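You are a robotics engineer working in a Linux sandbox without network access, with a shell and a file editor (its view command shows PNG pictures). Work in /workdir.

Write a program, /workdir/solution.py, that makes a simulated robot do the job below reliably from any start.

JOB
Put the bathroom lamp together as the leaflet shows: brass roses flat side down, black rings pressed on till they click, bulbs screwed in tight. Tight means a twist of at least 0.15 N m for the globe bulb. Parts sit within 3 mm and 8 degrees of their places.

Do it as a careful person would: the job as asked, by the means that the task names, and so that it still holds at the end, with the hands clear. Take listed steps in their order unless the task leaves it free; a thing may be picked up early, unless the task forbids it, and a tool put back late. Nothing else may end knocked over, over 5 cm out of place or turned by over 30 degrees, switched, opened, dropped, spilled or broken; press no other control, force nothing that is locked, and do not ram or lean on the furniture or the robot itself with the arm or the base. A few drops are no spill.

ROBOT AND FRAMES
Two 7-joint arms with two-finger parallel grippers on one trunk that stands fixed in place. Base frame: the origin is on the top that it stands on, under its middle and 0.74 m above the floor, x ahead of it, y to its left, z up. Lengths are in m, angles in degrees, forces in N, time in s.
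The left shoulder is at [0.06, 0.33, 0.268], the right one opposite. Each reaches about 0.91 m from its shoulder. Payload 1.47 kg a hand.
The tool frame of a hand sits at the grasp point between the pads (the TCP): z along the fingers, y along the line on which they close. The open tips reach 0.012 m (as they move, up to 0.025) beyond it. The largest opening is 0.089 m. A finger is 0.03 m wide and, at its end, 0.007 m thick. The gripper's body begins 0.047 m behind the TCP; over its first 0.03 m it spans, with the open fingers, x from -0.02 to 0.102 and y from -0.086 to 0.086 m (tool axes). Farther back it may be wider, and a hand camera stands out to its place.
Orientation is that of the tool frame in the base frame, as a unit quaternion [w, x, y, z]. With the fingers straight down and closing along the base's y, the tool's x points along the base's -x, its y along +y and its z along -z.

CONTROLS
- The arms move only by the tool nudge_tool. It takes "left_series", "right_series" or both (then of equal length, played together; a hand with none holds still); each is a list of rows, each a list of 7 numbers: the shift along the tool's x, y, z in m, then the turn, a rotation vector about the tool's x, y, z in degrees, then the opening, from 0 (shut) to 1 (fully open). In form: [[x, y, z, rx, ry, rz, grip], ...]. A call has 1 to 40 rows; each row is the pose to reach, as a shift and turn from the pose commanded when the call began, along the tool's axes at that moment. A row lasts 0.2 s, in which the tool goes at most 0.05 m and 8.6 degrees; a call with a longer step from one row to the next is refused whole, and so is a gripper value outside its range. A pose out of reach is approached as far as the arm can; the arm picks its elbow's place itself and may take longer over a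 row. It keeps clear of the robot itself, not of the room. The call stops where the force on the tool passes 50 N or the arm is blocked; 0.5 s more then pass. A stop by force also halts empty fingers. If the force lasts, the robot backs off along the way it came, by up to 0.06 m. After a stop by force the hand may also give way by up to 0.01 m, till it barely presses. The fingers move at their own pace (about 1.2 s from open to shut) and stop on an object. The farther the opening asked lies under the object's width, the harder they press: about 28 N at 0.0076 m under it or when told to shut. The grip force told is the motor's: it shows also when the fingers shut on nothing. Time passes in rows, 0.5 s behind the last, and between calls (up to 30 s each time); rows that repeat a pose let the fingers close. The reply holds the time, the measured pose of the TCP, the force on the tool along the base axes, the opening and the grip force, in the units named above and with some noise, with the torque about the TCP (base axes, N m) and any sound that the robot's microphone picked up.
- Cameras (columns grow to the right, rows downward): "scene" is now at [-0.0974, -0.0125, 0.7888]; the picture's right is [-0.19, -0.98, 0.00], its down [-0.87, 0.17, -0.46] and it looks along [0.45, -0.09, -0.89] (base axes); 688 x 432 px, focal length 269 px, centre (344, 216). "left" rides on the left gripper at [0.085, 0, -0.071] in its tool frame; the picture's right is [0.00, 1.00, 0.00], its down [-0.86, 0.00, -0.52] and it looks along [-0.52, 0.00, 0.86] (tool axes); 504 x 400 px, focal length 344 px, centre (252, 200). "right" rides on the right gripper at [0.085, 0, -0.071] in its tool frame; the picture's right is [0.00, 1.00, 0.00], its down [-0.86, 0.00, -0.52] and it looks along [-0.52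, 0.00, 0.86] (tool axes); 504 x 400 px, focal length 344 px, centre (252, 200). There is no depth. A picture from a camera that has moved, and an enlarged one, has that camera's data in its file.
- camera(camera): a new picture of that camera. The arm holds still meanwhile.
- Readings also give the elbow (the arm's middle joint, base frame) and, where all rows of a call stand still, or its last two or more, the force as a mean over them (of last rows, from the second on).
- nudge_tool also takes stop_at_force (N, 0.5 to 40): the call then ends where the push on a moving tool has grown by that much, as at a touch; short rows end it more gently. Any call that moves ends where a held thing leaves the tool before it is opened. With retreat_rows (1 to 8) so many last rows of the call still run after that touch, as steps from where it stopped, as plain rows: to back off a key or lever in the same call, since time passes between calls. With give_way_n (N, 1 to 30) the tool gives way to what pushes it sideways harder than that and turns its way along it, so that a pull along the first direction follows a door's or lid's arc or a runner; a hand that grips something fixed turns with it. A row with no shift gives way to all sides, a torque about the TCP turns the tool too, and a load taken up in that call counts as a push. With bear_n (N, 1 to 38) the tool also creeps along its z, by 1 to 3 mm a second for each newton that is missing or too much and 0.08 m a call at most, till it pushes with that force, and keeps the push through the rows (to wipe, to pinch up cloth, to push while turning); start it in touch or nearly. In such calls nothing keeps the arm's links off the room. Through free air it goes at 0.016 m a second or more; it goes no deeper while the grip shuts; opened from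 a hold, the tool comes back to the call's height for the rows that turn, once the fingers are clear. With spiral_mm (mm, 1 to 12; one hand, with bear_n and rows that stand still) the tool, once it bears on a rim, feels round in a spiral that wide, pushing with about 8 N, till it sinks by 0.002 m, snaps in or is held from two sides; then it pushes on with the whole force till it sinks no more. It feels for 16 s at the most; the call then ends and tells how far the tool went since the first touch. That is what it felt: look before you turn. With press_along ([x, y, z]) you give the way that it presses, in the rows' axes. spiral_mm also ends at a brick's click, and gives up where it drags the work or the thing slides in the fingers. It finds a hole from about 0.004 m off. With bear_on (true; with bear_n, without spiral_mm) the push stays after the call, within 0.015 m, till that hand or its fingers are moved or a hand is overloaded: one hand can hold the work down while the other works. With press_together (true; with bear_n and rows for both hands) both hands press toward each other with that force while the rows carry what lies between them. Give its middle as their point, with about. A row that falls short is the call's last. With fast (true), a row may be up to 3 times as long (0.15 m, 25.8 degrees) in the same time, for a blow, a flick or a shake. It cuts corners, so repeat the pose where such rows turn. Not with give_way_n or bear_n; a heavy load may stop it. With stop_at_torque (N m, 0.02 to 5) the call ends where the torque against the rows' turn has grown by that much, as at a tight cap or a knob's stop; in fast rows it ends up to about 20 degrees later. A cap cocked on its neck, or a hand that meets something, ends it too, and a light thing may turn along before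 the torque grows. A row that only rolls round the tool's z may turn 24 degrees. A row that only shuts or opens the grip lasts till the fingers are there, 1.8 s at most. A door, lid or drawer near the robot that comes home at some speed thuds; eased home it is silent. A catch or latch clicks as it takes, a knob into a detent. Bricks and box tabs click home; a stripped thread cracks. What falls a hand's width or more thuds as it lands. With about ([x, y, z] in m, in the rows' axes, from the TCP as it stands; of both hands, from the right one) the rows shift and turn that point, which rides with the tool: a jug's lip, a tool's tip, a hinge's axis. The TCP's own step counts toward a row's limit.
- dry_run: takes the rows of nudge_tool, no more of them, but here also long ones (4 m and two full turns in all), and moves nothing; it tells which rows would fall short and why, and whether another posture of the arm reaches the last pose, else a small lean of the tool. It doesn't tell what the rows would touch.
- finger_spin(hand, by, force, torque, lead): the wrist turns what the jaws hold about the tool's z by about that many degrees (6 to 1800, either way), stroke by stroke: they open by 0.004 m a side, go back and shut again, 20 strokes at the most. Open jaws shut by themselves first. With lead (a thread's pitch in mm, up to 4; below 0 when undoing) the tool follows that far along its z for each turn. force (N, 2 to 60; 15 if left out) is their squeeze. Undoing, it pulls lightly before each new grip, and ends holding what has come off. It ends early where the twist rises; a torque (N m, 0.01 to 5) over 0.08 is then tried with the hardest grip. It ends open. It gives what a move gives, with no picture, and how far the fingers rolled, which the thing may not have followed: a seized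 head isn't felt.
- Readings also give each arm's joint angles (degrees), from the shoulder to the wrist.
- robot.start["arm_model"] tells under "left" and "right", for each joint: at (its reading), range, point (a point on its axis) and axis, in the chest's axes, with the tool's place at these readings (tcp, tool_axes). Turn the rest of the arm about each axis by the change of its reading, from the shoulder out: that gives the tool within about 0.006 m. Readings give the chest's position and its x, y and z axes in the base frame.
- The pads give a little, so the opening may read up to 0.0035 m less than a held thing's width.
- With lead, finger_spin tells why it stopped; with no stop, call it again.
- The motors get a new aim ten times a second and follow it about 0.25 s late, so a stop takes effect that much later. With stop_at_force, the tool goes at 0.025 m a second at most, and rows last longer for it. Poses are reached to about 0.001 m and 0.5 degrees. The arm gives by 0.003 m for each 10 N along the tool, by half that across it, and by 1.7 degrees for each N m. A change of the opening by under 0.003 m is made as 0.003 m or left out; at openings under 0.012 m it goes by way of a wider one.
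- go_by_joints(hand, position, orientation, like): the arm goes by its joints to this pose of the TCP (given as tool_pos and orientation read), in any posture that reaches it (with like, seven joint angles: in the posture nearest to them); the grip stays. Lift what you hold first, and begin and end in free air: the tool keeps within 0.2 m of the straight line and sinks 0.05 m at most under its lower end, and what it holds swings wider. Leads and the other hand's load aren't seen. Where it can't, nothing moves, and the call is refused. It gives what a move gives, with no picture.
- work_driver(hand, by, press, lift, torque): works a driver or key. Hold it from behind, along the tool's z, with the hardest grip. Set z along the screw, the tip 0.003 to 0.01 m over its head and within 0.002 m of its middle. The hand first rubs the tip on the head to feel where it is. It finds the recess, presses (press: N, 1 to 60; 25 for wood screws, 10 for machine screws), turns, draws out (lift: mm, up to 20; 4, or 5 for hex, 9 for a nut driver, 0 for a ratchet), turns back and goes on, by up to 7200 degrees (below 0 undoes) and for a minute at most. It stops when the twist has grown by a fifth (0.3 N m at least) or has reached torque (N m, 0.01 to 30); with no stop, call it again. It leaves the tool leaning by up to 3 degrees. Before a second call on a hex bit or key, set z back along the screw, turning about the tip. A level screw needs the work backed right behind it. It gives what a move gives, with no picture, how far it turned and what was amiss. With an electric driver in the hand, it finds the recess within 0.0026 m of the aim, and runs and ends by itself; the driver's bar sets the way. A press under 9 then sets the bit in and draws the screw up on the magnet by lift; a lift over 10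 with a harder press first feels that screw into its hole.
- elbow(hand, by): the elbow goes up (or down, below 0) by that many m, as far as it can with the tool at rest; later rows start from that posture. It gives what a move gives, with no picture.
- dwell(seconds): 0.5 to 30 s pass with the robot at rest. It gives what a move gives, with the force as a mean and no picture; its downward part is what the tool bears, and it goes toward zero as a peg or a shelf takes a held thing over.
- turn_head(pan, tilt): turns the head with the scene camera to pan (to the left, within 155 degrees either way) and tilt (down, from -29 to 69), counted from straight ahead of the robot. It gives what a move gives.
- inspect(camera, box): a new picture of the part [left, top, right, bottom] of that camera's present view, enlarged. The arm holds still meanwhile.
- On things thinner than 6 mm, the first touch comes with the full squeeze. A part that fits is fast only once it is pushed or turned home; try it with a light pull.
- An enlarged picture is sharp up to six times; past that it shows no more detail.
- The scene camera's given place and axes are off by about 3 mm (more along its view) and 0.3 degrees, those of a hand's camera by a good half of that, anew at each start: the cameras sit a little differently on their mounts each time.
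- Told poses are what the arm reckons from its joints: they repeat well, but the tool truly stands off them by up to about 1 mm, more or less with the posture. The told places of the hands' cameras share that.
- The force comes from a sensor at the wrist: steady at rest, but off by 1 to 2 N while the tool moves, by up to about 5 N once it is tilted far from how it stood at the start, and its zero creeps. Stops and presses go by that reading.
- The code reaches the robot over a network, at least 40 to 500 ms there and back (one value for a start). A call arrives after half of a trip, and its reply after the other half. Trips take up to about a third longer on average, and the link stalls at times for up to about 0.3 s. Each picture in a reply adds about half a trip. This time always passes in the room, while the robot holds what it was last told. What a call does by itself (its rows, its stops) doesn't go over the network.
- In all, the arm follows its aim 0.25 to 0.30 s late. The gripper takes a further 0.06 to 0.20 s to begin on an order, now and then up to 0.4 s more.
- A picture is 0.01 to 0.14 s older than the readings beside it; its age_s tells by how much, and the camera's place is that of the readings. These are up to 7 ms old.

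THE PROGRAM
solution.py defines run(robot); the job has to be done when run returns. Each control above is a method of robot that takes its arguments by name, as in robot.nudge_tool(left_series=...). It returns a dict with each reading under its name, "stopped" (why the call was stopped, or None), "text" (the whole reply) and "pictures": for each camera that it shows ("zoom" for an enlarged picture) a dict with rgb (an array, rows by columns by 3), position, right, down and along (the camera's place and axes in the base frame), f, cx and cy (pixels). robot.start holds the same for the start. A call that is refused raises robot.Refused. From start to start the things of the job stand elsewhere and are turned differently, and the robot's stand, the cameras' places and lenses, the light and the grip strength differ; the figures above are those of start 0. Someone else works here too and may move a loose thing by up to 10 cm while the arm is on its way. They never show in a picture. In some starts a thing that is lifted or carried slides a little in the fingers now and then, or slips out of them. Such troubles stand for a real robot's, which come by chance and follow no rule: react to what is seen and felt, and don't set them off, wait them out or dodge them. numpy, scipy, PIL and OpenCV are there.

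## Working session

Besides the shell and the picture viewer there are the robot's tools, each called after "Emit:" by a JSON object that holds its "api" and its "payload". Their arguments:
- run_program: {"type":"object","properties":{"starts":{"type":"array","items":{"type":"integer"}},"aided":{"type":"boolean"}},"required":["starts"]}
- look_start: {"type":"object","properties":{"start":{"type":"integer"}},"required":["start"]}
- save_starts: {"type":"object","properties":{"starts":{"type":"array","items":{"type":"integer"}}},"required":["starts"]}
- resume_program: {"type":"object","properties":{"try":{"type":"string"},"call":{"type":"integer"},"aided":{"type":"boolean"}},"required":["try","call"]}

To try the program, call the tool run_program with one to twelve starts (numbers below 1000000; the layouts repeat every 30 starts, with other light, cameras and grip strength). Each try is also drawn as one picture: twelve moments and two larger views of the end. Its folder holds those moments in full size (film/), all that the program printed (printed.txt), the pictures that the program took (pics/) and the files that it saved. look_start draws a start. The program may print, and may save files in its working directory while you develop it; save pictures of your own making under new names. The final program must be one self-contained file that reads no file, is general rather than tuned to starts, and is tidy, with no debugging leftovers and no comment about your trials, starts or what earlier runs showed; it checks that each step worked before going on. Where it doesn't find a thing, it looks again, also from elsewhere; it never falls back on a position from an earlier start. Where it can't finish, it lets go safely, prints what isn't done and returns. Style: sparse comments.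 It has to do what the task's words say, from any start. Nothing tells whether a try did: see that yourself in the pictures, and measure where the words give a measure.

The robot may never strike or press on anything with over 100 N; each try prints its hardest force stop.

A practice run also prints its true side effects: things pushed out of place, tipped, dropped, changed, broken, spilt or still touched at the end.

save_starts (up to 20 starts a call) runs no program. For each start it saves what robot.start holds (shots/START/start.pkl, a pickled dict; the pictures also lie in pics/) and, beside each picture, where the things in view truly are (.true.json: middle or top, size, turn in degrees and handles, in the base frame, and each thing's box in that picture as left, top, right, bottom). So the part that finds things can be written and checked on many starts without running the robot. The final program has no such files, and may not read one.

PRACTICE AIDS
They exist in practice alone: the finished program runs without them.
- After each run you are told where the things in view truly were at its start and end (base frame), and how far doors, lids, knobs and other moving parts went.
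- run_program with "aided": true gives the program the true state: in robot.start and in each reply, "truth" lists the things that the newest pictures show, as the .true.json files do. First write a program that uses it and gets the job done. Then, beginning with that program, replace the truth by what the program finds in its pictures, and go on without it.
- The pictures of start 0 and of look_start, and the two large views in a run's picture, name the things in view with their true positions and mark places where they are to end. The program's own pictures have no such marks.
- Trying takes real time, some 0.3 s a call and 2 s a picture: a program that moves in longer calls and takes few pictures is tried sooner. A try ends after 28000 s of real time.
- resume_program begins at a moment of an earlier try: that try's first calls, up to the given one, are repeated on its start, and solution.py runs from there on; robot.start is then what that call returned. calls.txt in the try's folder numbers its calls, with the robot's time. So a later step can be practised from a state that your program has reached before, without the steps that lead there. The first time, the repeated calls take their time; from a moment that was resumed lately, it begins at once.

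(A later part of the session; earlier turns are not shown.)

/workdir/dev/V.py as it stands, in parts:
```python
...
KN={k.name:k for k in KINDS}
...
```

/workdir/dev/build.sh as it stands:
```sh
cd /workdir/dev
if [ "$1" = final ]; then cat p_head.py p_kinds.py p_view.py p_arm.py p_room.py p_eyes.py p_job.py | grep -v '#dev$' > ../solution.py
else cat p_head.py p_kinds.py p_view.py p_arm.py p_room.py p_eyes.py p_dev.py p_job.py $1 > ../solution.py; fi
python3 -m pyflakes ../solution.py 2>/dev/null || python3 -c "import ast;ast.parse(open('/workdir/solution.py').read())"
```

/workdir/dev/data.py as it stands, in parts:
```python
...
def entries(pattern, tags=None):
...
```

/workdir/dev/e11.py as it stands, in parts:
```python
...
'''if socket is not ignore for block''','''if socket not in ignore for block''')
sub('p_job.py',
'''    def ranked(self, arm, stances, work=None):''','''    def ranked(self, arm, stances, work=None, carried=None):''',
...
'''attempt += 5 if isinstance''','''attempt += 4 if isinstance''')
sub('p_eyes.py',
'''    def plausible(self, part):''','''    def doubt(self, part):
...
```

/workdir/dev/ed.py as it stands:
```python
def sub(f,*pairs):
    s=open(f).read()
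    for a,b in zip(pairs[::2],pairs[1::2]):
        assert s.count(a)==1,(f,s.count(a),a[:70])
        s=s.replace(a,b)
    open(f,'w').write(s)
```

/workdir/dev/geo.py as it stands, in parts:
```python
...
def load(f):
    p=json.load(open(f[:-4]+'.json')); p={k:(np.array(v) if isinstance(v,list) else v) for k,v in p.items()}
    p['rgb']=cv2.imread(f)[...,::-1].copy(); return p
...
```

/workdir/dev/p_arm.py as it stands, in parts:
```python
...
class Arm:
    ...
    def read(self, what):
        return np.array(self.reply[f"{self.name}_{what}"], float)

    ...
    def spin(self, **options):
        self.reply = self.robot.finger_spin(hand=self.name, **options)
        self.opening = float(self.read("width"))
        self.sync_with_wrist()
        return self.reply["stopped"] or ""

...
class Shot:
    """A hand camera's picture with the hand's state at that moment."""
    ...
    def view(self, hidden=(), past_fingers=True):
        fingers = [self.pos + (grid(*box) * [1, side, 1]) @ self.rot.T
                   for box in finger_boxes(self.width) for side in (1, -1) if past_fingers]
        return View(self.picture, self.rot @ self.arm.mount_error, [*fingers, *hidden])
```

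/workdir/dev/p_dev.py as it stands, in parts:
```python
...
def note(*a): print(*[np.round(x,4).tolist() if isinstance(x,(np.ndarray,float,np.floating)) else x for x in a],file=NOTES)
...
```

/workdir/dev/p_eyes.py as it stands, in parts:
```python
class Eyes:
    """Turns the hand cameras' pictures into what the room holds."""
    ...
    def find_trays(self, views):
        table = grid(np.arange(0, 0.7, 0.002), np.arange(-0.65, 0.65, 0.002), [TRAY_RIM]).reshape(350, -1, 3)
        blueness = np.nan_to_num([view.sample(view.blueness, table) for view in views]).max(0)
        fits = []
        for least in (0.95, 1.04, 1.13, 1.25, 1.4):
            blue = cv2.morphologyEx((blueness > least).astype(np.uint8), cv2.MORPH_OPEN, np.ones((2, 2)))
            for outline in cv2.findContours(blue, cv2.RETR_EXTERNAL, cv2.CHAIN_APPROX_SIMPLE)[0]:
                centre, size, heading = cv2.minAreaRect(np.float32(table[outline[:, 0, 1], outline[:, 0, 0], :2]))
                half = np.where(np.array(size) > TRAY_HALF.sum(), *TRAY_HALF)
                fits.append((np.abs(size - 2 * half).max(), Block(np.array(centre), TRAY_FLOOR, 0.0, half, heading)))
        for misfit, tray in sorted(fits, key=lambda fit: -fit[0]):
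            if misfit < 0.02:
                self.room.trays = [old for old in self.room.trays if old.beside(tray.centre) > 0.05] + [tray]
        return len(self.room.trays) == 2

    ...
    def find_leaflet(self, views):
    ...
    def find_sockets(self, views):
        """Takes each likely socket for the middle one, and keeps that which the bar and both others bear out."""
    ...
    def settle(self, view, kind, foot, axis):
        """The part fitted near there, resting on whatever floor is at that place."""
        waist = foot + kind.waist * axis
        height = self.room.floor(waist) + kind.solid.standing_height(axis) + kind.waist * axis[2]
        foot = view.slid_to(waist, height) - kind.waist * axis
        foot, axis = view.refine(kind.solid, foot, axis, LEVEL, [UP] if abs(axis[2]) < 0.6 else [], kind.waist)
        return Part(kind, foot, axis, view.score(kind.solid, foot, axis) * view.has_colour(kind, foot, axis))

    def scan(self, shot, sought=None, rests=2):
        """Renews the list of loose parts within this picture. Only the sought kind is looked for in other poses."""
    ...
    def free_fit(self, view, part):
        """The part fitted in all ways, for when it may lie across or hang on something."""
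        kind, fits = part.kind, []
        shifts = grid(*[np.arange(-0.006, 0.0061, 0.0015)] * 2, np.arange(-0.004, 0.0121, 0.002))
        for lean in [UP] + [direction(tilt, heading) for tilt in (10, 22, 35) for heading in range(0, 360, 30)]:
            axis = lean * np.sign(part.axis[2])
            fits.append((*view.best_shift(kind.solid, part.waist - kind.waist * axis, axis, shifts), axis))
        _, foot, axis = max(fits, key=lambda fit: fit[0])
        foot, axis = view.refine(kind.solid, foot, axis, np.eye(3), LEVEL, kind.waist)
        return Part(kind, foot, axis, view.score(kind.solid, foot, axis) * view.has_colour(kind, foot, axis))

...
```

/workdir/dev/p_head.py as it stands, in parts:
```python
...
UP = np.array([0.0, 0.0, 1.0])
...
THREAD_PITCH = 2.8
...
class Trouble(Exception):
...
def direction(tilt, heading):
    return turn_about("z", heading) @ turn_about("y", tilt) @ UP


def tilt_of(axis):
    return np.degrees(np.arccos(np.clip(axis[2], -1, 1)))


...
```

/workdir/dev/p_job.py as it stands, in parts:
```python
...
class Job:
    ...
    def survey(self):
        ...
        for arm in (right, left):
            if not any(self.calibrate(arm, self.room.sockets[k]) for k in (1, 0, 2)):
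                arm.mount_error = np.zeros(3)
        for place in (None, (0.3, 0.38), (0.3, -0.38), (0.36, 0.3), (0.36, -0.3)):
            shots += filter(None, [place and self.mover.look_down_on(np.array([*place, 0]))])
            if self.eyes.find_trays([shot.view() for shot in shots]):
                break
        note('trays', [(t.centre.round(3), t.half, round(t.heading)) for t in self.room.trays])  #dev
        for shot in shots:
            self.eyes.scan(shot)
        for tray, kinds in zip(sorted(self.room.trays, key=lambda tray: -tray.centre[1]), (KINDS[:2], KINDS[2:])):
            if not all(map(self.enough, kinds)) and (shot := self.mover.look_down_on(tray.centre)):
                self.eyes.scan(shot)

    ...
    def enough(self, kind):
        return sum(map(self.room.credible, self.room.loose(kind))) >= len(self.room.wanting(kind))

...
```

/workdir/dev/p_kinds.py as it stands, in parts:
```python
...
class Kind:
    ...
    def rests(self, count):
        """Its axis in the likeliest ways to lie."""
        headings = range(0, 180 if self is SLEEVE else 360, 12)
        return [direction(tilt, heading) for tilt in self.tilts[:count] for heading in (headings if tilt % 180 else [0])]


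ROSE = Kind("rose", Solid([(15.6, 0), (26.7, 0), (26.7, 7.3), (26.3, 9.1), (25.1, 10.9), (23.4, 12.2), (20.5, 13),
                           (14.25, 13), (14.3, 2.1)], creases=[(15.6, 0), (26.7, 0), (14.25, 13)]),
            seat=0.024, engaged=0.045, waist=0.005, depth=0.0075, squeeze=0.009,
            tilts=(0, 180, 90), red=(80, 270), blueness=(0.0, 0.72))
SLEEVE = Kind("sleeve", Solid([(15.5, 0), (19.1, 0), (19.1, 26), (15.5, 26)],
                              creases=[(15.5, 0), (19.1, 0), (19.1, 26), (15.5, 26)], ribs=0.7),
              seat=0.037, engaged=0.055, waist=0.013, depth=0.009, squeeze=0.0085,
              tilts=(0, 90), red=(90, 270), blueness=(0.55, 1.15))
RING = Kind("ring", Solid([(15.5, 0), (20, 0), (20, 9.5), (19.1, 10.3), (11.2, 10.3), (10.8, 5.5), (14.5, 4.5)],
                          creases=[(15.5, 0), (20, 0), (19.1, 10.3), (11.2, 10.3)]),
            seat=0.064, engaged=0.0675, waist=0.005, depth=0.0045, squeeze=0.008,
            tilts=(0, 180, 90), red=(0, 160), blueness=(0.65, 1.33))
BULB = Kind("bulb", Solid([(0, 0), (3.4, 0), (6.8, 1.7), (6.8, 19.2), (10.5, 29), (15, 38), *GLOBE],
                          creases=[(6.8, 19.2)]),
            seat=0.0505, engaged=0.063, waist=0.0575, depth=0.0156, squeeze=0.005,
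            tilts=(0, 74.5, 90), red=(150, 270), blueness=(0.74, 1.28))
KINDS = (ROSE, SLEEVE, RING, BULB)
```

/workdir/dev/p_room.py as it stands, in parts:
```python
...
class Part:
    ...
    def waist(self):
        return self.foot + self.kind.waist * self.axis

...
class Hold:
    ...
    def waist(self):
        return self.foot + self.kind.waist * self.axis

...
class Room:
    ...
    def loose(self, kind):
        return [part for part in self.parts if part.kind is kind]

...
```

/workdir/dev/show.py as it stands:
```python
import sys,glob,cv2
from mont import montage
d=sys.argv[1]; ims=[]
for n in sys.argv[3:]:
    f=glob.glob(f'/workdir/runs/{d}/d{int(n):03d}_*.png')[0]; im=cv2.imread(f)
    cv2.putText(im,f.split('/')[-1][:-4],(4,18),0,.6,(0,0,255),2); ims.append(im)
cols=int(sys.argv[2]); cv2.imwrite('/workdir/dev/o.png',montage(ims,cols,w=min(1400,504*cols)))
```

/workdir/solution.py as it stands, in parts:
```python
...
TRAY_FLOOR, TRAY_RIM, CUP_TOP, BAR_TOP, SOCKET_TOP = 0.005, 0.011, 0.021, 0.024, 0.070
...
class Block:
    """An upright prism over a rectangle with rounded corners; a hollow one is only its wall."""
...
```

View /workdir/dev/o.png

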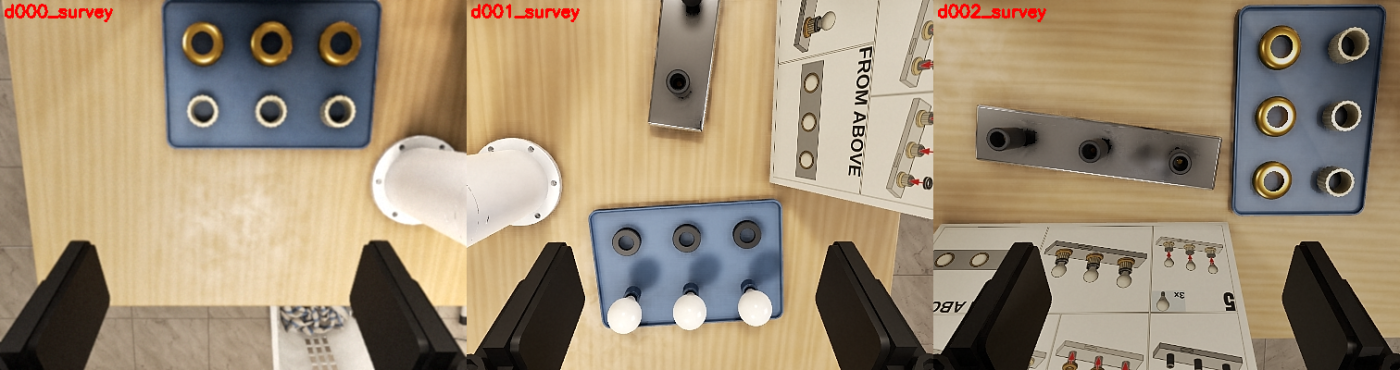

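```bash
cd /workdir/dev; cat > e12.py <<'EOF'
from ed import sub
sub('p_eyes.py',
'''                fits.append((np.abs(size - 2 * half).max(), Block(np.array(centre), TRAY_FLOOR, 0.0, half, heading)))''',
'''                tray = Block(np.array([*centre, 0.0]), TRAY_FLOOR, 0.0, half, heading)
                fits.append((np.abs(size - 2 * half).max(), tray))''')
EOF
python3 e12.py
cat >> p_dev.py <<'EOF'
import linecache
_cov=open('cov.txt','w',buffering=1)
def _line(code,n):
    if code.co_filename.endswith('solution.py'): print(code.co_qualname.split('.<')[0],linecache.getline(code.co_filename,n).strip(),sep='\t',file=_cov)
    return sys.monitoring.DISABLE
sys.monitoring.use_tool_id(3,'cov'); sys.monitoring.register_callback(3,sys.monitoring.events.LINE,_line); sys.monitoring.set_events(3,sys.monitoring.events.LINE)
EOF
cat exp_2.py; cat exp_3.py; cat exp_1.py | head -40
```

```text
DROP = [False]; DROPKINDS = KINDS
_move, _complete, _carry = Arm.move, Job.complete, Job.carry_to
_rng = np.random.default_rng()
def move(self, *path, **kw):
    if DROP[0] == 'now' and self.hold and len(path) > 2:
        DROP[0] = False
        poses = self.steps(path, 0.04)
        k = int(_rng.uniform(0.1, 0.95) * len(poses)); poses = poses[:min(k + 2, 20)]
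        rows = [self.row(p) for p in poses]
        for r in rows[-3:]: r[6] = min(1.0, r[6] + 0.35)
        self.opening = rows[-1][6] * FULL_OPENING
        self.reply = self.robot.nudge_tool(**{f"{self.name}_series": rows}); self.arrived([self.pose, *poses])
        self.grip(self.opening); self.hold = None
        note('DROPPED at', self.pose.pos)
        return False
    return _move(self, *path, **kw)
def complete(self, kind, socket):
    DROP[0] = bool(kind in DROPKINDS and _rng.random() < (0.7 if kind is ROSE else 0.34))
    _complete(self, kind, socket)
def carry(self, arm, socket):
    if DROP[0]: DROP[0] = 'now'
    return _carry(self, arm, socket)
Arm.move, Job.complete, Job.carry_to = move, complete, carry


def run(robot):
    experiment(robot, [(ROSE, None, None), (SLEEVE, (0.25, 0.14), (85, 0.055)), (RING, None, None), (BULB, (0.25, -0.16), (40, 0.08))])


def provoke(job, kind, socket, spot, mode):
    room = job.room
    try: arm = job.fetch(kind, socket)
    except Trouble:
        job.clear_hands(); job.search(kind, job.mover.active.pose.pos); arm = job.fetch(kind, socket)
    h = arm.hold
    if mode == 'flip':
        h.foot, h.axis = h.foot + kind.height * h.axis, -h.axis
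        real = job.eyes.check_hold; job.eyes.check_hold = lambda *a: True
        try: arm = job.turn_over(arm)
        finally: job.eyes.check_hold = real
        job.spot = np.array([*spot, room.floor(np.array([*spot, 0])) + kind.waist])
        job.put_down(arm)
    else:
        lean, z = mode
        place = np.array([*spot, z])
        st = [Stance(0, [Pose(place + 0.08 * UP, yaw, lean), Pose(place, yaw, lean)], arm.opening, job.mover.outline(arm)) for yaw in arm.yaws(place)]
        st = job.mover.approach(arm, job.mover.ranked(arm, st))
        arm.move(st.poses[-1], rest=2); job.let_go(arm)
    job.clear_hands()


def experiment(robot, plan):
    job = Job(robot); JOB.append(job); job.survey()
    room = job.room; socket = room.sockets[1]
    homes = [p.waist for p in room.parts]
    for kind, spot, mode in plan:
        room.__dict__.pop('loose', None); job.__dict__.pop('enough', None)
        note(kind.name.upper(), 'PROVOKE', mode)
        if mode:
            try: provoke(job, kind, socket, spot, mode)
            except (Trouble, robot.Refused) as t: note('TROUBLE in provoke', t); break
            homes += [p.waist for p in room.parts]
            room.loose = lambda k: [p for p in room.parts if p.kind is k and (p.axis[2] < .9 or all(apart(p.waist, h) > .01 for h in homes))]
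            job.enough = lambda k: bool(room.loose(k))
            note(kind.name.upper(), 'RECOVER', job.mover.active.reply['clock'])
        job.complete(kind, socket)
        if job.faults: break
```

```bash
cd /workdir/dev; cat > exp_6.py <<'EOF'


_rng = np.random.default_rng()
def once(cls, name, fake, when=lambda *a, **k: True, skip=0):
    real, left = getattr(cls, name), [skip]
    def wrapped(*a, **k):
        if left[0] >= 0 and when(*a, **k):
            left[0] -= 1
            if left[0] < 0:
                note('FORCED', name)
                return fake(real, *a, **k)
        return real(*a, **k)
    setattr(cls, name, wrapped)
def boom(*a, **k): raise Trouble('forced')
R = lambda n: int(_rng.integers(n))
once(Eyes, 'find_sockets', lambda *a: False)
once(Eyes, 'calibrate', lambda *a: False)
once(Eyes, 'find_trays', lambda *a: False)
once(Job, 'enough', lambda *a: False, skip=R(4))
# a socket not seen while a part is held
once(Eyes, 'sight', lambda real, *a: (0.1, real(*a)[1]), when=lambda *a: sys._getframe(2).f_code.co_name == 'carry_to', skip=R(12))
# trouble with a part in the hand
for _k in KINDS:
    once(Job, 'carry_to', boom, when=lambda s, arm, so, k=_k: arm.hold.kind is k, skip=R(5))
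# aimed badly
for _k in KINDS:
    once(Job, 'insert', lambda real, s, arm, so, st, off: real(s, arm, so, st, 0.006), when=lambda s, arm, *a, k=_k: arm.hold.kind is k, skip=R(4))
# wrongly taken for upside down
def flip(real, s, shot, part):
    p = real(s, shot, part)
    return p and Part(p.kind, p.foot + p.kind.height * p.axis, -p.axis, p.score)
_F = [R(2) and ROSE or RING, 2]
_ex = Eyes.examine
def examine(s, shot, part):
    if part.kind is _F[0] and _F[1] > 0:
        _F[1] -= 1; note('FORCED flip')
        return flip(_ex, s, shot, part)
    return _ex(s, shot, part)
Eyes.examine = examine
# taken for not seated
def raised(real, *a):
    p = real(*a)
    return p and Part(p.kind, p.foot + (0.007 if p.kind is not BULB else 0.0045) * UP, p.axis, p.score)
for _k in KINDS:
    once(Eyes, 'part_on', raised, when=lambda s, shot, so, kind, k=_k: kind is k, skip=R(4))
once(Eyes, 'part_on', lambda *a: None, skip=R(12))
once(Job, 'pick_up', lambda *a: None, skip=R(12))
once(Job, 'screw_bulb', lambda real, s, arm: (setattr(arm, 'hold', None), arm.spin(by=360, force=15, torque=0.3, lead=THREAD_PITCH), False)[2], skip=R(3))
EOF
sh build.sh exp_6.py
cat > cov.py <<'EOF'
import glob,ast,re
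seen=set()
for f in glob.glob('/workdir/runs/*/cov.txt'):
    for l in open(f): 
        q,t=l.rstrip('\n').split('\t',1); seen.add((q,t))
for f in 'p_head p_kinds p_view p_arm p_room p_eyes p_job'.split():
    src=open(f+'.py').read(); L=src.split('\n')
    def walk(node,q):
        for c in ast.iter_child_nodes(node):
            if isinstance(c,(ast.ClassDef,ast.FunctionDef)) and (not q or isinstance(node,ast.ClassDef)): walk(c,(q+'.' if q else '')+c.name); continue
            if isinstance(c,ast.stmt) and q and not isinstance(node,ast.ClassDef):
                ts=[L[k].strip() for k in range(c.lineno-1,(c.body[0].lineno-1 if hasattr(c,'body') else c.end_lineno))] or [L[c.lineno-1].strip()]
                if not any((q,t) in seen for t in ts) and not ts[0].startswith('"""') and not ts[0].endswith('#dev'): print(q,'|',ts[0][:110])
            walk(c,q)
    walk(ast.parse(src),'')
EOF
```

```text
(no output)
```

Emit:
{"api": "run_program", "payload": {"starts": [66,68,69,70], "aided": true}}

```text
start 66: the program ran to its end; ended at 943 s after 486 calls; force stops 0; side effects: none; picture: runs/037_start66/film.png
truly, at the start (base frame, m): lamp bar middle [0.311, -0.091, 0.035], turned -98.0 degrees; lamp rose middle [0.182, 0.15, 0.012], turned -90.0 degrees; lamp rose middle [0.27, 0.15, 0.012], turned -90.0 degrees; fluted sleeve middle [0.27, 0.235, 0.018], turned -90.0 degrees; lamp rose middle [0.358, 0.15, 0.012], turned -90.0 degrees; fluted sleeve middle [0.358, 0.235, 0.018], turned -90.0 degrees; locking ring middle [0.214, -0.417, 0.01], turned -86.0 degrees; globe bulb middle [0.219, -0.502, 0.045], turned -86.0 degrees; locking ring middle [0.302, -0.412, 0.01], turned -86.0 degrees; globe bulb middle [0.307, -0.497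, 0.045], turned -86.0 degrees; locking ring middle [0.39, -0.406, 0.01], turned -86.0 degrees; globe bulb middle [0.395, -0.491, 0.045], turned -86.0 degrees; bathroom lamp leaflet middle [0.517, -0.12, 0.133], turned -90.0 degrees; blue bulb tray middle [0.305, -0.457, 0.011], turned -86.0 degrees; blue sleeve tray middle [0.27, 0.19, 0.006], turned -90.0 degrees
truly, at the end (base frame, m): lamp bar middle [0.312, -0.092, 0.035], turned -99.0 degrees; lamp rose middle [0.328, 0.017, 0.031], turned -94.0 degrees; fluted sleeve middle [0.328, 0.016, 0.05], turned -112.0 degrees; lamp rose middle [0.311, -0.092, 0.031], turned -58.0 degrees; fluted sleeve middle [0.312, -0.092, 0.05], turned -115.0 degrees; lamp rose middle [0.295, -0.201, 0.031], turned -111.0 degrees; fluted sleeve middle [0.296, -0.2, 0.05], turned -99.0 degrees; locking ring middle [0.295, -0.201, 0.069], turned -127.0 degrees; globe bulb middle [0.295, -0.201, 0.091], turned -18.0 degrees; locking ring middle [0.312, -0.092, 0.069], turned -89.0 degrees; globe bulb middle [0.312, -0.092, 0.091], turned -38.0 degrees; locking ring middle [0.328, 0.017, 0.069], turned -82.0 degrees; globe bulb middle [0.328, 0.017, 0.091], turned -16.0 degrees; blue bulb tray middle [0.305, -0.457, 0.011], turned -86.0 degrees

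start 68: the program ran to its end; ended at 1499 s after 706 calls; force stops 0; side effects: none; picture: runs/037_start68/film.png
truly, at the start (base frame, m): lamp bar middle [0.348, -0.003, 0.035], turned 33.0 degrees; lamp rose middle [0.3, 0.257, 0.012], turned -89.0 degrees; fluted sleeve middle [0.298, 0.342, 0.018], turned -89.0 degrees; lamp rose middle [0.388, 0.259, 0.012], turned -89.0 degrees; fluted sleeve middle [0.386, 0.344, 0.018], turned -89.0 degrees; lamp rose middle [0.476, 0.261, 0.012], turned -89.0 degrees; fluted sleeve middle [0.474, 0.346, 0.018], turned -89.0 degrees; locking ring middle [0.293, -0.301, 0.01], turned -89.0 degrees; globe bulb middle [0.294, -0.386, 0.045], turned -89.0 degrees; locking ring middle [0.381, -0.3, 0.01], turned -89.0 degrees; globe bulb middle [0.382, -0.385, 0.045], turned -89.0 degrees; locking ring middle [0.469, -0.299, 0.01], turned -89.0 degrees; globe bulb middle [0.47, -0.384, 0.045], turned -89.0 degrees; bathroom lamp leaflet middle [0.617, -0.02, 0.133], turned -90.0 degrees; blue sleeve tray middle [0.387, 0.299, 0.006], turned -89.0 degrees; blue bulb tray middle [0.382, -0.345, 0.011], turned -89.0 degrees
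truly, at the end (base frame, m): lamp bar middle [0.349, -0.006, 0.035], turned 31.0 degrees; lamp rose middle [0.255, -0.062, 0.031], turned -144.0 degrees; fluted sleeve middle [0.255, -0.063, 0.05], turned -52.0 degrees; lamp rose middle [0.349, -0.006, 0.031], turned 174.0 degrees; fluted sleeve middle [0.349, -0.006, 0.05], turned 168.0 degrees; lamp rose middle [0.444, 0.051, 0.031], turned -52.0 degrees; fluted sleeve middle [0.443, 0.051, 0.05], turned -120.0 degrees; locking ring middle [0.349, -0.006, 0.069], turned -129.0 degrees; globe bulb middle [0.294, -0.386, 0.045], turned -89.0 degrees; locking ring middle [0.443, 0.05, 0.069], turned -91.0 degrees; globe bulb middle [0.349, -0.006, 0.091], turned -30.0 degrees; locking ring middle [0.474, 0.007, 0.017], turned 121.0 degrees; globe bulb middle [0.443, 0.05, 0.091], turned 153.0 degrees; blue bulb tray middle [0.382, -0.345, 0.011], turned -89.0 degrees; blue sleeve tray middle [0.387, 0.299, 0.006], turned -89.0 degrees
Not done: the ring on the socket at [ 0.26 -0.06], and what goes on it: no ring was found within reach

start 69: the program ran to its end; ended at 1057 s after 523 calls; force stops 0; side effects: none; picture: runs/037_start69/film.png
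truly, at the start (base frame, m): lamp bar middle [0.253, 0.053, 0.035], turned -46.0 degrees; lamp rose middle [0.199, 0.339, 0.012], turned -93.0 degrees; fluted sleeve middle [0.203, 0.424, 0.018], turned -93.0 degrees; lamp rose middle [0.287, 0.335, 0.012], turned -93.0 degrees; fluted sleeve middle [0.291, 0.42, 0.018], turned -93.0 degrees; lamp rose middle [0.375, 0.33, 0.012], turned -93.0 degrees; fluted sleeve middle [0.379, 0.415, 0.018], turned -93.0 degrees; locking ring middle [0.219, -0.259, 0.01], turned -94.0 degrees; globe bulb middle [0.214, -0.344, 0.045], turned -94.0 degrees; locking ring middle [0.307, -0.265, 0.01], turned -94.0 degrees; globe bulb middle [0.302, -0.349, 0.045], turned -94.0 degrees; locking ring middle [0.395, -0.27, 0.01], turned -94.0 degrees; globe bulb middle [0.39, -0.355, 0.045], turned -94.0 degrees; bathroom lamp leaflet middle [0.513, 0.028, 0.133], turned -91.0 degrees; blue sleeve tray middle [0.289, 0.375, 0.006], turned -93.0 degrees; blue bulb tray middle [0.304, -0.309, 0.011], turned -94.0 degrees
truly, at the end (base frame, m): lamp bar middle [0.252, 0.052, 0.035], turned -47.0 degrees; lamp rose middle [0.176, 0.132, 0.031], turned -96.0 degrees; fluted sleeve middle [0.176, 0.132, 0.05], turned -105.0 degrees; lamp rose middle [0.252, 0.053, 0.031], turned -47.0 degrees; fluted sleeve middle [0.252, 0.053, 0.05], turned -100.0 degrees; lamp rose middle [0.328, -0.027, 0.031], turned -178.0 degrees; fluted sleeve middle [0.328, -0.027, 0.05], turned -125.0 degrees; locking ring middle [0.328, -0.028, 0.069], turned -58.0 degrees; globe bulb middle [0.328, -0.028, 0.091], turned -86.0 degrees; locking ring middle [0.252, 0.052, 0.069], turned -136.0 degrees; globe bulb middle [0.252, 0.052, 0.091], turned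 -25.0 degrees; locking ring middle [0.177, 0.132, 0.069], turned -64.0 degrees; globe bulb middle [0.177, 0.132, 0.091], turned -44.0 degrees; blue sleeve tray middle [0.289, 0.375, 0.006], turned -93.0 degrees; blue bulb tray middle [0.304, -0.31, 0.011], turned -94.0 degrees

start 70: the program ran to its end; ended at 920 s after 458 calls; force stops 0; side effects: none; picture: runs/037_start70/film.png
truly, at the start (base frame, m): lamp bar middle [0.343, 0.023, 0.035], turned -146.0 degrees; lamp rose middle [0.315, 0.279, 0.012], turned -91.0 degrees; fluted sleeve middle [0.317, 0.364, 0.018], turned -91.0 degrees; lamp rose middle [0.403, 0.277, 0.012], turned -91.0 degrees; fluted sleeve middle [0.405, 0.362, 0.018], turned -91.0 degrees; lamp rose middle [0.491, 0.275, 0.012], turned -91.0 degrees; fluted sleeve middle [0.493, 0.36, 0.018], turned -91.0 degrees; locking ring middle [0.315, -0.299, 0.01], turned -92.0 degrees; globe bulb middle [0.312, -0.384, 0.045], turned -92.0 degrees; locking ring middle [0.403, -0.302, 0.01], turned -92.0 degrees; globe bulb middle [0.4, -0.387, 0.045], turned -92.0 degrees; locking ring middle [0.491, -0.306, 0.01], turned -92.0 degrees; globe bulb middle [0.488, -0.39, 0.045], turned -92.0 degrees; blue bulb tray middle [0.401, -0.347, 0.011], turned -92.0 degrees; blue sleeve tray middle [0.404, 0.317, 0.006], turned -91.0 degrees; bathroom lamp leaflet middle [0.619, -0.014, 0.133], turned -90.0 degrees
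truly, at the end (base frame, m): lamp bar middle [0.341, 0.022, 0.035], turned -146.0 degrees; lamp rose middle [0.25, -0.04, 0.031], turned -143.0 degrees; fluted sleeve middle [0.25, -0.04, 0.05], turned -152.0 degrees; lamp rose middle [0.341, 0.022, 0.031], turned -92.0 degrees; fluted sleeve middle [0.341, 0.022, 0.05], turned -100.0 degrees; lamp rose middle [0.432, 0.084, 0.031], turned -167.0 degrees; fluted sleeve middle [0.432, 0.084, 0.05], turned -79.0 degrees; locking ring middle [0.251, -0.04, 0.069], turned -92.0 degrees; globe bulb middle [0.251, -0.04, 0.091], turned -33.0 degrees; locking ring middle [0.341, 0.022, 0.069], turned -84.0 degrees; globe bulb middle [0.341, 0.022, 0.091], turned -11.0 degrees; locking ring middle [0.432, 0.084, 0.069], turned -86.0 degrees; globe bulb middle [0.432, 0.084, 0.091], turned -46.0 degrees; blue bulb tray middle [0.401, -0.347, 0.011], turned -92.0 degrees; blue sleeve tray middle [0.404, 0.317, 0.006], turned -91.0 degrees
```

```bash
cd /workdir/dev; python3 cov.py; echo; grep -E "^(END|TROUBLE|ROSE|SLEEVE|RING|BULB|FORCED)|!!|swinging|askew" ../runs/037_start68/out.txt | cut -c1-190
```

```text
Solid.__init__ | self.section, self.ribs = np.array(section) / 1000, np.array([ribs, 0]) / 1000
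Solid.__init__ | self.creases = np.array([point in creases for point in section])
Solid.__init__ | self.radius, self.height = self.section.max(0)
Solid.__init__ | self.raster = np.zeros((400, 140), np.uint8)
Solid.__init__ | cv2.fillPoly(self.raster, [np.round(self.section * 4000).astype(np.int32) + 4], 1)
Solid.__init__ | self.raster = cv2.erode(self.raster, np.ones((3, 3)))
Solid.__init__ | inner = grid(*[np.arange(-0.0255, 0.026, 0.003)] * 2, np.arange(0.002, self.height, self.height / 7))
Solid.__init__ | self.body = inner[self.contains(inner)]
Panel.__init__ | sides = [np.linspace(a, b, int(np.linalg.norm(np.subtract(a, b)) / 0.008))
Panel.__init__ | self.corners = np.array(corners)
Panel.__init__ | self.points = np.vstack([side[1:-1] for side in sides])
Panel.__init__ | self.tangents = np.vstack([unit(side[2:] - side[:-2]) for side in sides])
View.match | return np.zeros(len(shifts))
View.score | return 0.0
View.refine | break
Room.free_place | places = grid(np.arange(0.24, 0.41, 0.02), side * np.arange(0.1, 0.47, 0.02), [0.0])
Room.free_place | places += np.outer([self.floor(place) for place in places], UP)
Room.free_place | flat = [place for place in places if self.lift_needed(place + patch(0.03, 0.004)) < 0.002]
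Room.free_place | return max(flat or places, key=lambda place: self.gap([Pose(place, 0.0)], -0.02 * UP[None]))
Eyes.calibrate | return False
Eyes.part_on | fits += filter(None, [self.examine(shot, Part(kind, socket.at(0.0) - kind.waist * LEVEL[0], LEVEL[0]))])
Mover.approach | raise Trouble(f"the {arm.name} arm was stopped on its way")
Mover.travel | break
Mover.travel | arm.move(arm.pose.at_height(max(arm.pose.pos[2], 0.36)))
Mover.travel | if not (arm.swing_to(goal.at_height(0.36)) and arm.move(goal, rest=1)):
Mover.travel | raise Trouble(f"the {arm.name} arm finds no way")
Job.survey | raise Trouble("the lamp bar and its leaflet weren't found")
Job.survey | arm.mount_error = np.zeros(3)
Job.calibrate | return False
Job.grasp | hold.foot, hold.axis = hold.foot + kind.height * hold.axis, -hold.axis
Job.fetch | self.put_down(arm)
Job.fetch | raise Trouble(f"a {kind.name} had to be moved to where it can be taken properly")
Job.grab | raise Trouble(f"the fingers met something beside a {kind.name}")
Job.turn_over | raise Trouble("the hands didn't meet")
Job.turn_over | taker.grip(width + 0.016)
Job.turn_over | raise Trouble(f"the other hand missed a {kind.name}")
Job.carry_to | raise Trouble(f"the {arm.name} arm can't bring a {kind.name} to its socket")
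Job.carry_to | raise Trouble(f"a {kind.name} doesn't sit in the fingers")
Job.carry_to | raise Trouble(f"a {kind.name} keeps turning in the fingers")
Job.find_bar_again | raise Trouble("the lamp bar is no longer found")
Job.insert | return not arm.loaded
Job.stand_over | raise Trouble(f"the {arm.name} arm can't get over a socket")
Job.screw_bulb | return False
Job.secure | return False
Job.take_off | raise Trouble(f"a {part.kind.name} hangs askew on its socket")
Job.take_off | arm.move(pose)
Job.take_off | self.let_go(arm)
Job.fit | raise Trouble(f"a {kind.name} doesn't go home")
Job.put_down | spot = self.room.free_place(arm.side) + (spot[2] - self.room.floor(spot)) * UP
run | job.faults.append(f"{title}: {trouble}")

FORCED find_sockets
FORCED calibrate
FORCED find_trays
FORCED enough
ROSE [0.4413, 0.0547, 0.024] t 98.1
TROUBLE a rose wasn't lifted t 113.8 [0.4762, 0.2606, 0.123]
  !! [81.8, -1.2, -72.4, 135.7, -1.4, 44.7, 6.2] ['stopped in row 1 (left hand): the held thing left the tool; the commanded pose is now the measured one']
FORCED part_on
FORCED carry_to
TROUBLE forced t 170.2 [0.4402, 0.056, 0.1195]
TROUBLE the fingers missed a rose t 201.0 [0.4796, 0.2701, 0.028]
ROSE [0.3476, -0.0029, 0.024] t 237.4
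FORCED pick_up
TROUBLE no rose was found within reach t 238.8 [0.441, 0.0569, 0.16]
ROSE [0.2555, -0.0629, 0.024] t 275.6
FORCED insert
TROUBLE a rose was lost while it was turned over t 329.0 [0.32, 0.28, 0.27]
SLEEVE [0.4402, 0.0565, 0.024] t 372.6
FORCED carry_to
TROUBLE forced t 389.1 [0.4743, 0.3465, 0.1279]
SLEEVE [0.3477, -0.0031, 0.024] t 442.0
FORCED insert
FORCED sight
SLEEVE [0.2569, -0.0621, 0.024] t 507.2
FORCED part_on
RING [0.4413, 0.0569, 0.024] t 561.3
FORCED flip
FORCED flip
FORCED carry_to
TROUBLE forced t 584.7 [0.4686, -0.2998, 0.1249]
FORCED insert
  !! [21.3, 23.7, 26.4, 109.6, -13.6, 50.1, -35.5] ['stopped in row 1 (right hand): the held thing left the tool; the commanded pose is now the measured one']
FORCED part_on
TROUBLE a ring didn't stay on its socket t 653.2 [0.4405, 0.0556, 0.1443]
FORCED part_on
RING [0.3477, -0.0027, 0.024] t 797.5
RING [0.2551, -0.0625, 0.024] t 844.0
TROUBLE no ring was found within reach t 922.1 [0.1444, 0.4781, 0.3542]
TROUBLE a ring is no longer where it was t 1032.5 [0.2709, -0.031, 0.1421]
TROUBLE no ring was found within reach t 1101.2 [0.3731, 0.5098, 0.3542]
BULB [0.4409, 0.0558, 0.024] t 1101.2
FORCED insert
FORCED part_on
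FORCED screw_bulb
BULB [0.3484, -0.0036, 0.024] t 1336.4
FORCED carry_to
TROUBLE forced t 1350.0 [0.382, -0.386, 0.1652]
END ['the ring on the socket at [ 0.26 -0.06], and what goes on it: no ring was found within reach'] 1498.6
```

```bash
cd /workdir/dev; f=../runs/037_start68/out.txt; a=$(grep -n "^ROSE.*275.6" $f | cut -d: -f1); sed -n "$a,$((a+40))p" $f | cut -c1-170; echo ......; a=$(grep -n "TROUBLE forced t 584" $f | cut -d: -f1); sed -n "$((a+12)),$((a+75))p" $f | grep -v stance | cut -c1-210
```

```text
ROSE [0.2555, -0.0629, 0.024] t 275.6
 stance left cost 2.5305 angles [138.0, 0.0, 0.0] turn 155 wrist 0.1746 open 0.0694 via 0 z 0.118 t 277.0
  [d030 aim_at]
  tipped 0.9239 0.264 [0.0002, -0.0001, 0.0005]
  examine [0.92, 0.75] [0.2999, 0.2571, 0.005] [0.0, 0.0, 1.0] ERR [-0.1, 0.1, -0.5] tilt 0/0
  gripped 0.054 23.5 [-0.4, -0.2, 0.4]
 stance left cost 0.1672 angles [81.0, -0.0, -0.0] turn 145 wrist 0.3638 open 0.0444 via 0 z 0.123 t 289.9
  [d031 carry_to]
  hold 0.7887 [-0.0, 0.0004, 0.0005] free 0.8166 [-0.0001, 0.0004, 0.0007] 0.9301 ERR [-0.5, -0.4, -0.1] tilt 0/1
  socket 0.7382 [-0.0006, 0.0003, 0.0] ERR [-0.8, 0.4]
FORCED insert
  push 0 0.0428 [0.0002, -0.0003, -0.0112] [0.0, 0.3, -0.1] False
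  push 0 0.0406 [0.0003, -0.0003, -0.0134] [-0.1, 0.3, 0.3] False
  push 1 0.0398 [0.0002, -0.0004, -0.0142] [0.2, 0.2, 0.3] False
  push 2 0.0395 [0.0002, -0.0005, -0.0145] [-0.1, 0.4, 0.3] False
  push 3 0.0394 [0.0002, 0.0003, -0.0146] [-0.2, 0.5, 0.6] False
  push 4 0.0387 [0.0002, 0.0003, -0.0153] [0.2, 0.2, 0.3] False
 stance left cost 0.0259 angles [81.0, -0.0, -0.0] turn 145 wrist 0.3635 open 0.0444 via 0 z 0.1236 t 311.9
  [d032 carry_to]
  hold 0.0354 [0.0, 0.0007, 0.0071] free 0.5793 [-0.0195, 0.0005, -0.0275] 151.5315 ERR [1.7, 15.0, 14.6] tilt 152/39
  socket 0.7305 [0.0002, 0.0, 0.0] ERR [-0.6, 0.4]
  [d033 turn_over]
  hold 0.2171 [0.0014, -0.0003, 0.0027] free 0.3993 [-0.0004, -0.0002, 0.0127] 13.7326 ERR [0.4, 9.4, -11.4] tilt 76/102
TROUBLE a rose was lost while it was turned over t 329.0 [0.32, 0.28, 0.27]
 stance left cost 0.0492 angles [98.0, 0.0, 0.0] turn 118 wrist 0.1832 open 0.0444 via 0 z 0.1004 t 329.0
 stance left cost 0.0546 angles [115.0, 20.0, 0.0] turn 125 wrist 0.3319 open 0.0888 via 0 z 0.3542 t 338.5
  [d034 look_down_on]
scan rose 0.95@0.303,0.234 | sleeve 0.91@0.298,0.343 0.89@0.386,0.345 0.81@0.474,0.347 0.47@0.321,-0.001 0.46@0.410,0.047 | ring 0.83@0.295,-0.304 0.78@0.383,-0.303 0.75@
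 stance left cost 2.4285 angles [93.0, 0.0, 0.0] turn 115 wrist 0.1859 open 0.0694 via 0 z 0.118 t 341.8
  [d035 aim_at]
  tipped 0.8466 0.3417 [0.0001, -0.0004, 0.0007]
  examine [0.85, 0.73] [0.3032, 0.2325, 0.005] [0.0, 0.0, 1.0] ERR [0.2, -0.5, -0.5] tilt 0/0
  gripped 0.054 23.0 [0.1, 0.0, 0.6]
 stance left cost 0.0556 angles [81.0, -0.0, -0.0] turn 145 wrist 0.3633 open 0.0444 via 0 z 0.123 t 358.6
  [d036 carry_to]
  hold 0.8346 [-0.0, 0.0005, -0.0004] free 0.8373 [-0.0004, 0.0005, -0.0] 0.0 ERR [-0.3, -0.9, 0.2] tilt 0/0
  socket 0.6819 [0.0001, -0.0001, 0.0] ERR [-0.5, 0.3]
  inserted 0.0002 [-0.5, 0.1, -0.2]
  [d037 look_at]
  on socket 0.8428 [-0.0001, 0.0004, 0.0011] ERR [-0.8, -0.3, 0.6] tilt 0/0
SLEEVE [0.4402, 0.0565, 0.024] t 372.6
......
  hold 0.7859 [0.0, -0.0004, -0.0001] free 0.8129 [-0.0003, -0.0003, 0.0001] 1.1889 ERR [0.4, -0.8, 0.1] tilt 0/0
  socket 0.905 [-0.0009, -0.0013, 0.0] ERR [0.2, -1.3]
FORCED insert
  push 0 0.0023 [0.0017, -0.0002, -0.0117] [-0.5, -0.5, 0.7] False
  [d061 look_at]
  on socket 0.5793 [0.002, -0.0024, 0.0023] ERR [0.5, 3.2, -0.6] tilt 0/20
  press 1.3 [0.0007, 0.0011, 0.0066] False
  press 5.4 [0.0005, 0.0007, 0.0057] False
  press 9.6 [0.0006, 0.0011, 0.0055] False
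  press 13.9 [0.0004, 0.0014, 0.0054] False
  press 20.8 [-0.0004, 0.0046, 0.0061] False
  press 22.0 [0.0019, 0.0044, 0.0053] False
  press 29.2 [0.0023, 0.0049, 0.0058] False
  press 34.3 [0.0024, 0.0049, 0.0058] False
  press 39.9 [0.0024, 0.0051, 0.0058] False
  press 43.7 [0.0025, 0.0052, 0.0057] False
  press 45.4 [0.0027, 0.0053, 0.0057] False
  press 47.3 [0.0028, 0.0054, 0.0057] False
  !! [21.3, 23.7, 26.4, 109.6, -13.6, 50.1, -35.5] ['stopped in row 1 (right hand): the held thing left the tool; the commanded pose is now the measured one']
  [d062 look_at]
  on socket 0.0 [-0.0013, 0.0004, -0.0026] ERR [-29.9, 40.0, 48.5] tilt 0/130
  [d063 look_at]
FORCED part_on
TROUBLE a ring didn't stay on its socket t 653.2 [0.4405, 0.0556, 0.1443]
  [d064 look_at]
FORCED part_on
  on socket 0.426 [0.0011, 0.0002, -0.0026] ERR [-27.5, 39.8, 48.6] tilt 0/130
  [d065 look_at]
  on socket 0.7272 [-0.0034, -0.0188, -0.0448] ERR [-31.9, 20.8, 6.4] tilt 0/130
  [d066 look_down_on]
scan rose  | sleeve  | ring 0.85@0.380,-0.301 0.81@0.292,-0.303 | bulb 0.95@0.382,-0.386 0.95@0.469,-0.385 0.86@0.293,-0.388
  [d067 look_down_on]
scan rose  | sleeve  | ring 0.85@0.380,-0.301 0.81@0.292,-0.303 | bulb 0.95@0.382,-0.386 0.95@0.469,-0.385 0.86@0.293,-0.388
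  [d068 look_down_on]
scan rose  | sleeve  | ring 0.84@0.381,-0.302 0.80@0.293,-0.303 | bulb 0.72@0.294,-0.387 0.70@0.383,-0.386 0.67@0.471,-0.384
  [d069 look_down_on]
scan rose  | sleeve  | ring 0.84@0.381,-0.302 0.80@0.293,-0.303 | bulb 0.72@0.294,-0.387 0.70@0.383,-0.386 0.67@0.471,-0.384
  [d070 look_down_on]
scan rose  | sleeve  | ring 0.85@0.293,-0.302 0.82@0.380,-0.300 | bulb 0.73@0.294,-0.387 0.70@0.383,-0.386 0.67@0.471,-0.384
  [d071 look_down_on]
scan rose  | sleeve  | ring 0.85@0.293,-0.302 0.82@0.380,-0.300 | bulb 0.73@0.294,-0.387 0.70@0.383,-0.386 0.67@0.471,-0.384
  [d072 look_down_on]
scan rose  | sleeve  | ring 0.85@0.293,-0.302 0.82@0.380,-0.300 | bulb 0.73@0.294,-0.387 0.70@0.383,-0.386 0.67@0.471,-0.384
  [d073 look_down_on]
scan rose  | sleeve  | ring 0.86@0.380,-0.301 0.84@0.292,-0.303 | bulb 0.95@0.381,-0.387 0.94@0.469,-0.385 0.93@0.293,-0.388
  [d074 look_down_on]
scan rose  | sleeve  | ring 0.86@0.380,-0.301 0.84@0.292,-0.303 | bulb 0.95@0.381,-0.387 0.94@0.469,-0.385 0.93@0.293,-0.388
scan rose  | sleeve  | ring 0.86@0.380,-0.301 0.84@0.292,-0.303 | bulb 0.95@0.381,-0.387 0.94@0.469,-0.385 0.93@0.293,-0.388
scan rose  | sleeve  | ring 0.86@0.380,-0.301 0.84@0.292,-0.303 | bulb 0.95@0.381,-0.387 0.94@0.469,-0.385 0.93@0.293,-0.388
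scan rose  | sleeve  | ring 0.84@0.381,-0.302 0.80@0.293,-0.303 0.55@0.337,-0.037/90 | bulb 0.72@0.294,-0.387 0.70@0.383,-0.386 0.67@0.471,-0.384
scan rose  | sleeve  | ring 0.84@0.381,-0.302 0.80@0.293,-0.303 0.55@0.337,-0.037/90 | bulb 0.72@0.294,-0.387 0.70@0.383,-0.386 0.67@0.471,-0.384
scan rose  | sleeve  | ring 0.85@0.293,-0.302 0.82@0.380,-0.300 0.55@0.337,-0.037/90 | bulb 0.73@0.294,-0.387 0.70@0.383,-0.386 0.67@0.471,-0.384
```

```bash
cd /workdir/dev; cat > e13.py <<'EOF'
from ed import sub
sub('p_kinds.py',
"tilts=(0, 180, 90), red=(80, 270)","tilts=(0, 180, 90, 40, 140), red=(80, 270)",
"tilts=(0, 180, 90), red=(0, 160)","tilts=(0, 180, 90, 40, 140), red=(0, 160)",
'''        headings = range(0, 180 if self is SLEEVE else 360, 12)
        return [direction(tilt, heading) for tilt in self.tilts[:count] for heading in (headings if tilt % 180 else [0])]
''','''        headings = range(0, 180 if self is SLEEVE else 360, 12)
        return [direction(tilt, heading) for tilt in self.tilts[:count] for heading in (headings if tilt % 180 else [0])]
''')
sub('p_eyes.py',
"[UP] if abs(axis[2]) < 0.6 else []","[UP] if abs(axis[2]) < 0.9 else []",
"for tilt in (10, 22, 35) for heading","for tilt in (10, 22, 35, 48) for heading")
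sub('p_job.py','''        for shot in shots:
            if len(kind.tilts) > 2 and not self.enough(kind):
                self.eyes.scan(shot, kind, rests=3)
''','''        for shot in shots:
            if len(kind.tilts) > 2 and not self.enough(kind):
                self.eyes.scan(shot, kind, rests=len(kind.tilts))
''')
EOF
python3 e13.py; cat V.py data.py | head -50
cat > t24.py <<'EOF'
import V, pickle, types, time, sys
from V import *
exec(open('p_job.py').read(), V.__dict__); from V import *
st=pickle.load(open('/workdir/shots/14/start.pkl','rb'))
job=Job(types.SimpleNamespace(start=st)); room=job.room
E=list(entries('037_start68'))
mk=lambda x,d=None: Shot(types.SimpleNamespace(mount_error=x['delta']),x['pic'],x['pos'],x['rot'],x['width'])
V.dev_report=lambda r:''; V.note=lambda *a:None; V.dev_error=lambda p:''
views=[mk(x).view() for x in E if x['tag']=='survey']
job.eyes.find_leaflet(views); job.eyes.find_sockets(views); job.eyes.find_trays(views)
for n in range(66,75):
    e=E[n]
    for s,(p,f) in zip(room.sockets,e['sockets']): s.place=p; s.fitted=[KN[k] for k in f]
    room.parts=[]; t=time.time(); job.eyes.scan(mk(e),RING,rests=5)
    print(n,round(time.time()-t),[(p.waist.round(3).tolist(),round(tilt_of(p.axis)),round(p.score,2)) for p in room.loose(RING) if p.waist[1]>-.25],flush=True)
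EOF
timeout 560 python3 t24.py; python3 show.py ../runs/037_start68 3 66 67 65
```

```text
import sys; sys.path.insert(0,'/workdir/dev')
for _f in ('p_head','p_kinds','p_arm','p_view','p_room','p_eyes'): exec(compile(open(f'/workdir/dev/{_f}.py').read(),_f,'exec'))
from data import *; from mont import montage
KN={k.name:k for k in KINDS}
def view_of(e,delta=np.zeros(3)):
    hand=[e['pos']+(grid(*b)*[1,s,1])@e['rot'].T for b in finger_boxes(e['width']) for s in(1,-1)]
    return View(e['pic'],e['rot']@delta,hand)
def draw(v,things,box=None,scale=3,mask=False):
    im=v.rgb[...,::-1].copy()
    if mask: im[v.open==0]=im[v.open==0]//2+[60,0,60]
    if box is None: box=(0,0,im.shape[1],im.shape[0])
    x0,y0,x1,y1=[int(b) for b in box]
    im=cv2.warpAffine(im,np.float32([[scale,0,(0.5-x0)*scale-.5],[0,scale,(0.5-y0)*scale-.5]]),(int((x1-x0)*scale),int((y1-y0)*scale)),flags=cv2.INTER_CUBIC)
    for t in things:
        P,T=t[0].edges(t[1],t[2],v.eye,*t[3:])
        for u,w in (v.project(P)+.5-[x0,y0])*scale-.5: cv2.circle(im,(int(round(u)),int(round(w))),1,(0,0,255),-1)
    return im
def crop(v,things,at,half,size=330):
    u,w=v.project(np.array(at)); h=v.focal*half/((np.array(at)-v.eye)@v.axes[2]); h=int(h)
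    return draw(v,things,(int(u)-h,int(w)-h,int(u)+h,int(w)+h),size/(2*h))
def truths(e,kind): return [t for t in e['truth'] if t['name']==TN[kind.name]]
XY=np.eye(3)[:2]; XYZ=np.eye(3)
def disc(r,step): return grid(*[np.arange(-r,r+1e-9,step)]*2,[0.])

def shot_entries(idx):
    import json
    for i in idx:
        st=pickle.load(open(f'/workdir/shots/{i}/start.pkl','rb'))
        for cam in('left','right'):
            w,x,y,z=st[cam+'_orientation']
            yield dict(name=f'shot{i}{cam}',pic=st['pictures'][cam],pos=np.array(st[cam+'_tool_pos']),rot=Rotation.from_quat([x,y,z,w]).as_matrix(),width=st[cam+'_width'],truth=[t for l in __import__('layouts').layout(i).values() for t in l],tag='survey')

def note(*a): print(*[np.round(x,4).tolist() if isinstance(x,(np.ndarray,float,np.floating)) else x for x in a])
def shot_of(e,delta=np.zeros(3)): return e['pic'],e['rot']@delta,[e['pos']+(grid(*b)*[1,s,1])@e['rot'].T for b in finger_boxes(e['width']) for s in(1,-1)]
def report(room,truth):
    out=[]
    for k in KINDS:
        T=[t for t in truth if t['name']==TN[k.name] and t['foot_top_z'][0]<0.023]; o=[]
        for p in room.loose(k):
            d,t=min([(apart(p.block.centre,np.array(t['centre'])),t) for t in T]+[(1,None)],key=lambda x:x[0])
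            if d<.015: T.remove(t); o.append('%.2f'%p.score+('' if abs(tilt_of(p.axis)-t['tilt'])<10 or (k is SLEEVE and t['tilt']>170) else '(tilt %.0f vs %.0f)'%(tilt_of(p.axis),t['tilt']))+('' if d<.005 else '(d%.0f)'%(d*1000)))
            else: o.append('FALSE%.2f@%s/%.0f'%(p.score,p.foot[:2].round(2),tilt_of(p.axis)))
        out.append(k.name+' '+' '.join(o)+''.join(' MISS%s/%.0f'%(t['centre'][:2],t['tilt']) for t in T))
    return ' | '.join(out)
import pickle, glob, cv2, numpy as np
TN={'rose':'lamp rose','sleeve':'fluted sleeve','ring':'locking ring','bulb':'globe bulb'}
def entries(pattern, tags=None):
    for d in sorted(glob.glob('/workdir/runs/'+pattern)):
        try: L=pickle.load(open(d+'/log.pkl','rb'))
        except FileNotFoundError: continue
66 60 [([0.468, 0.017, 0.017], 40, np.float64(0.48))]
67 65 []
68 69 [([0.337, -0.037, 0.044], 90, np.float64(0.55))]
69 61 []
70 55 []
71 52 []
72 43 []
73 51 []
74 37 []
```

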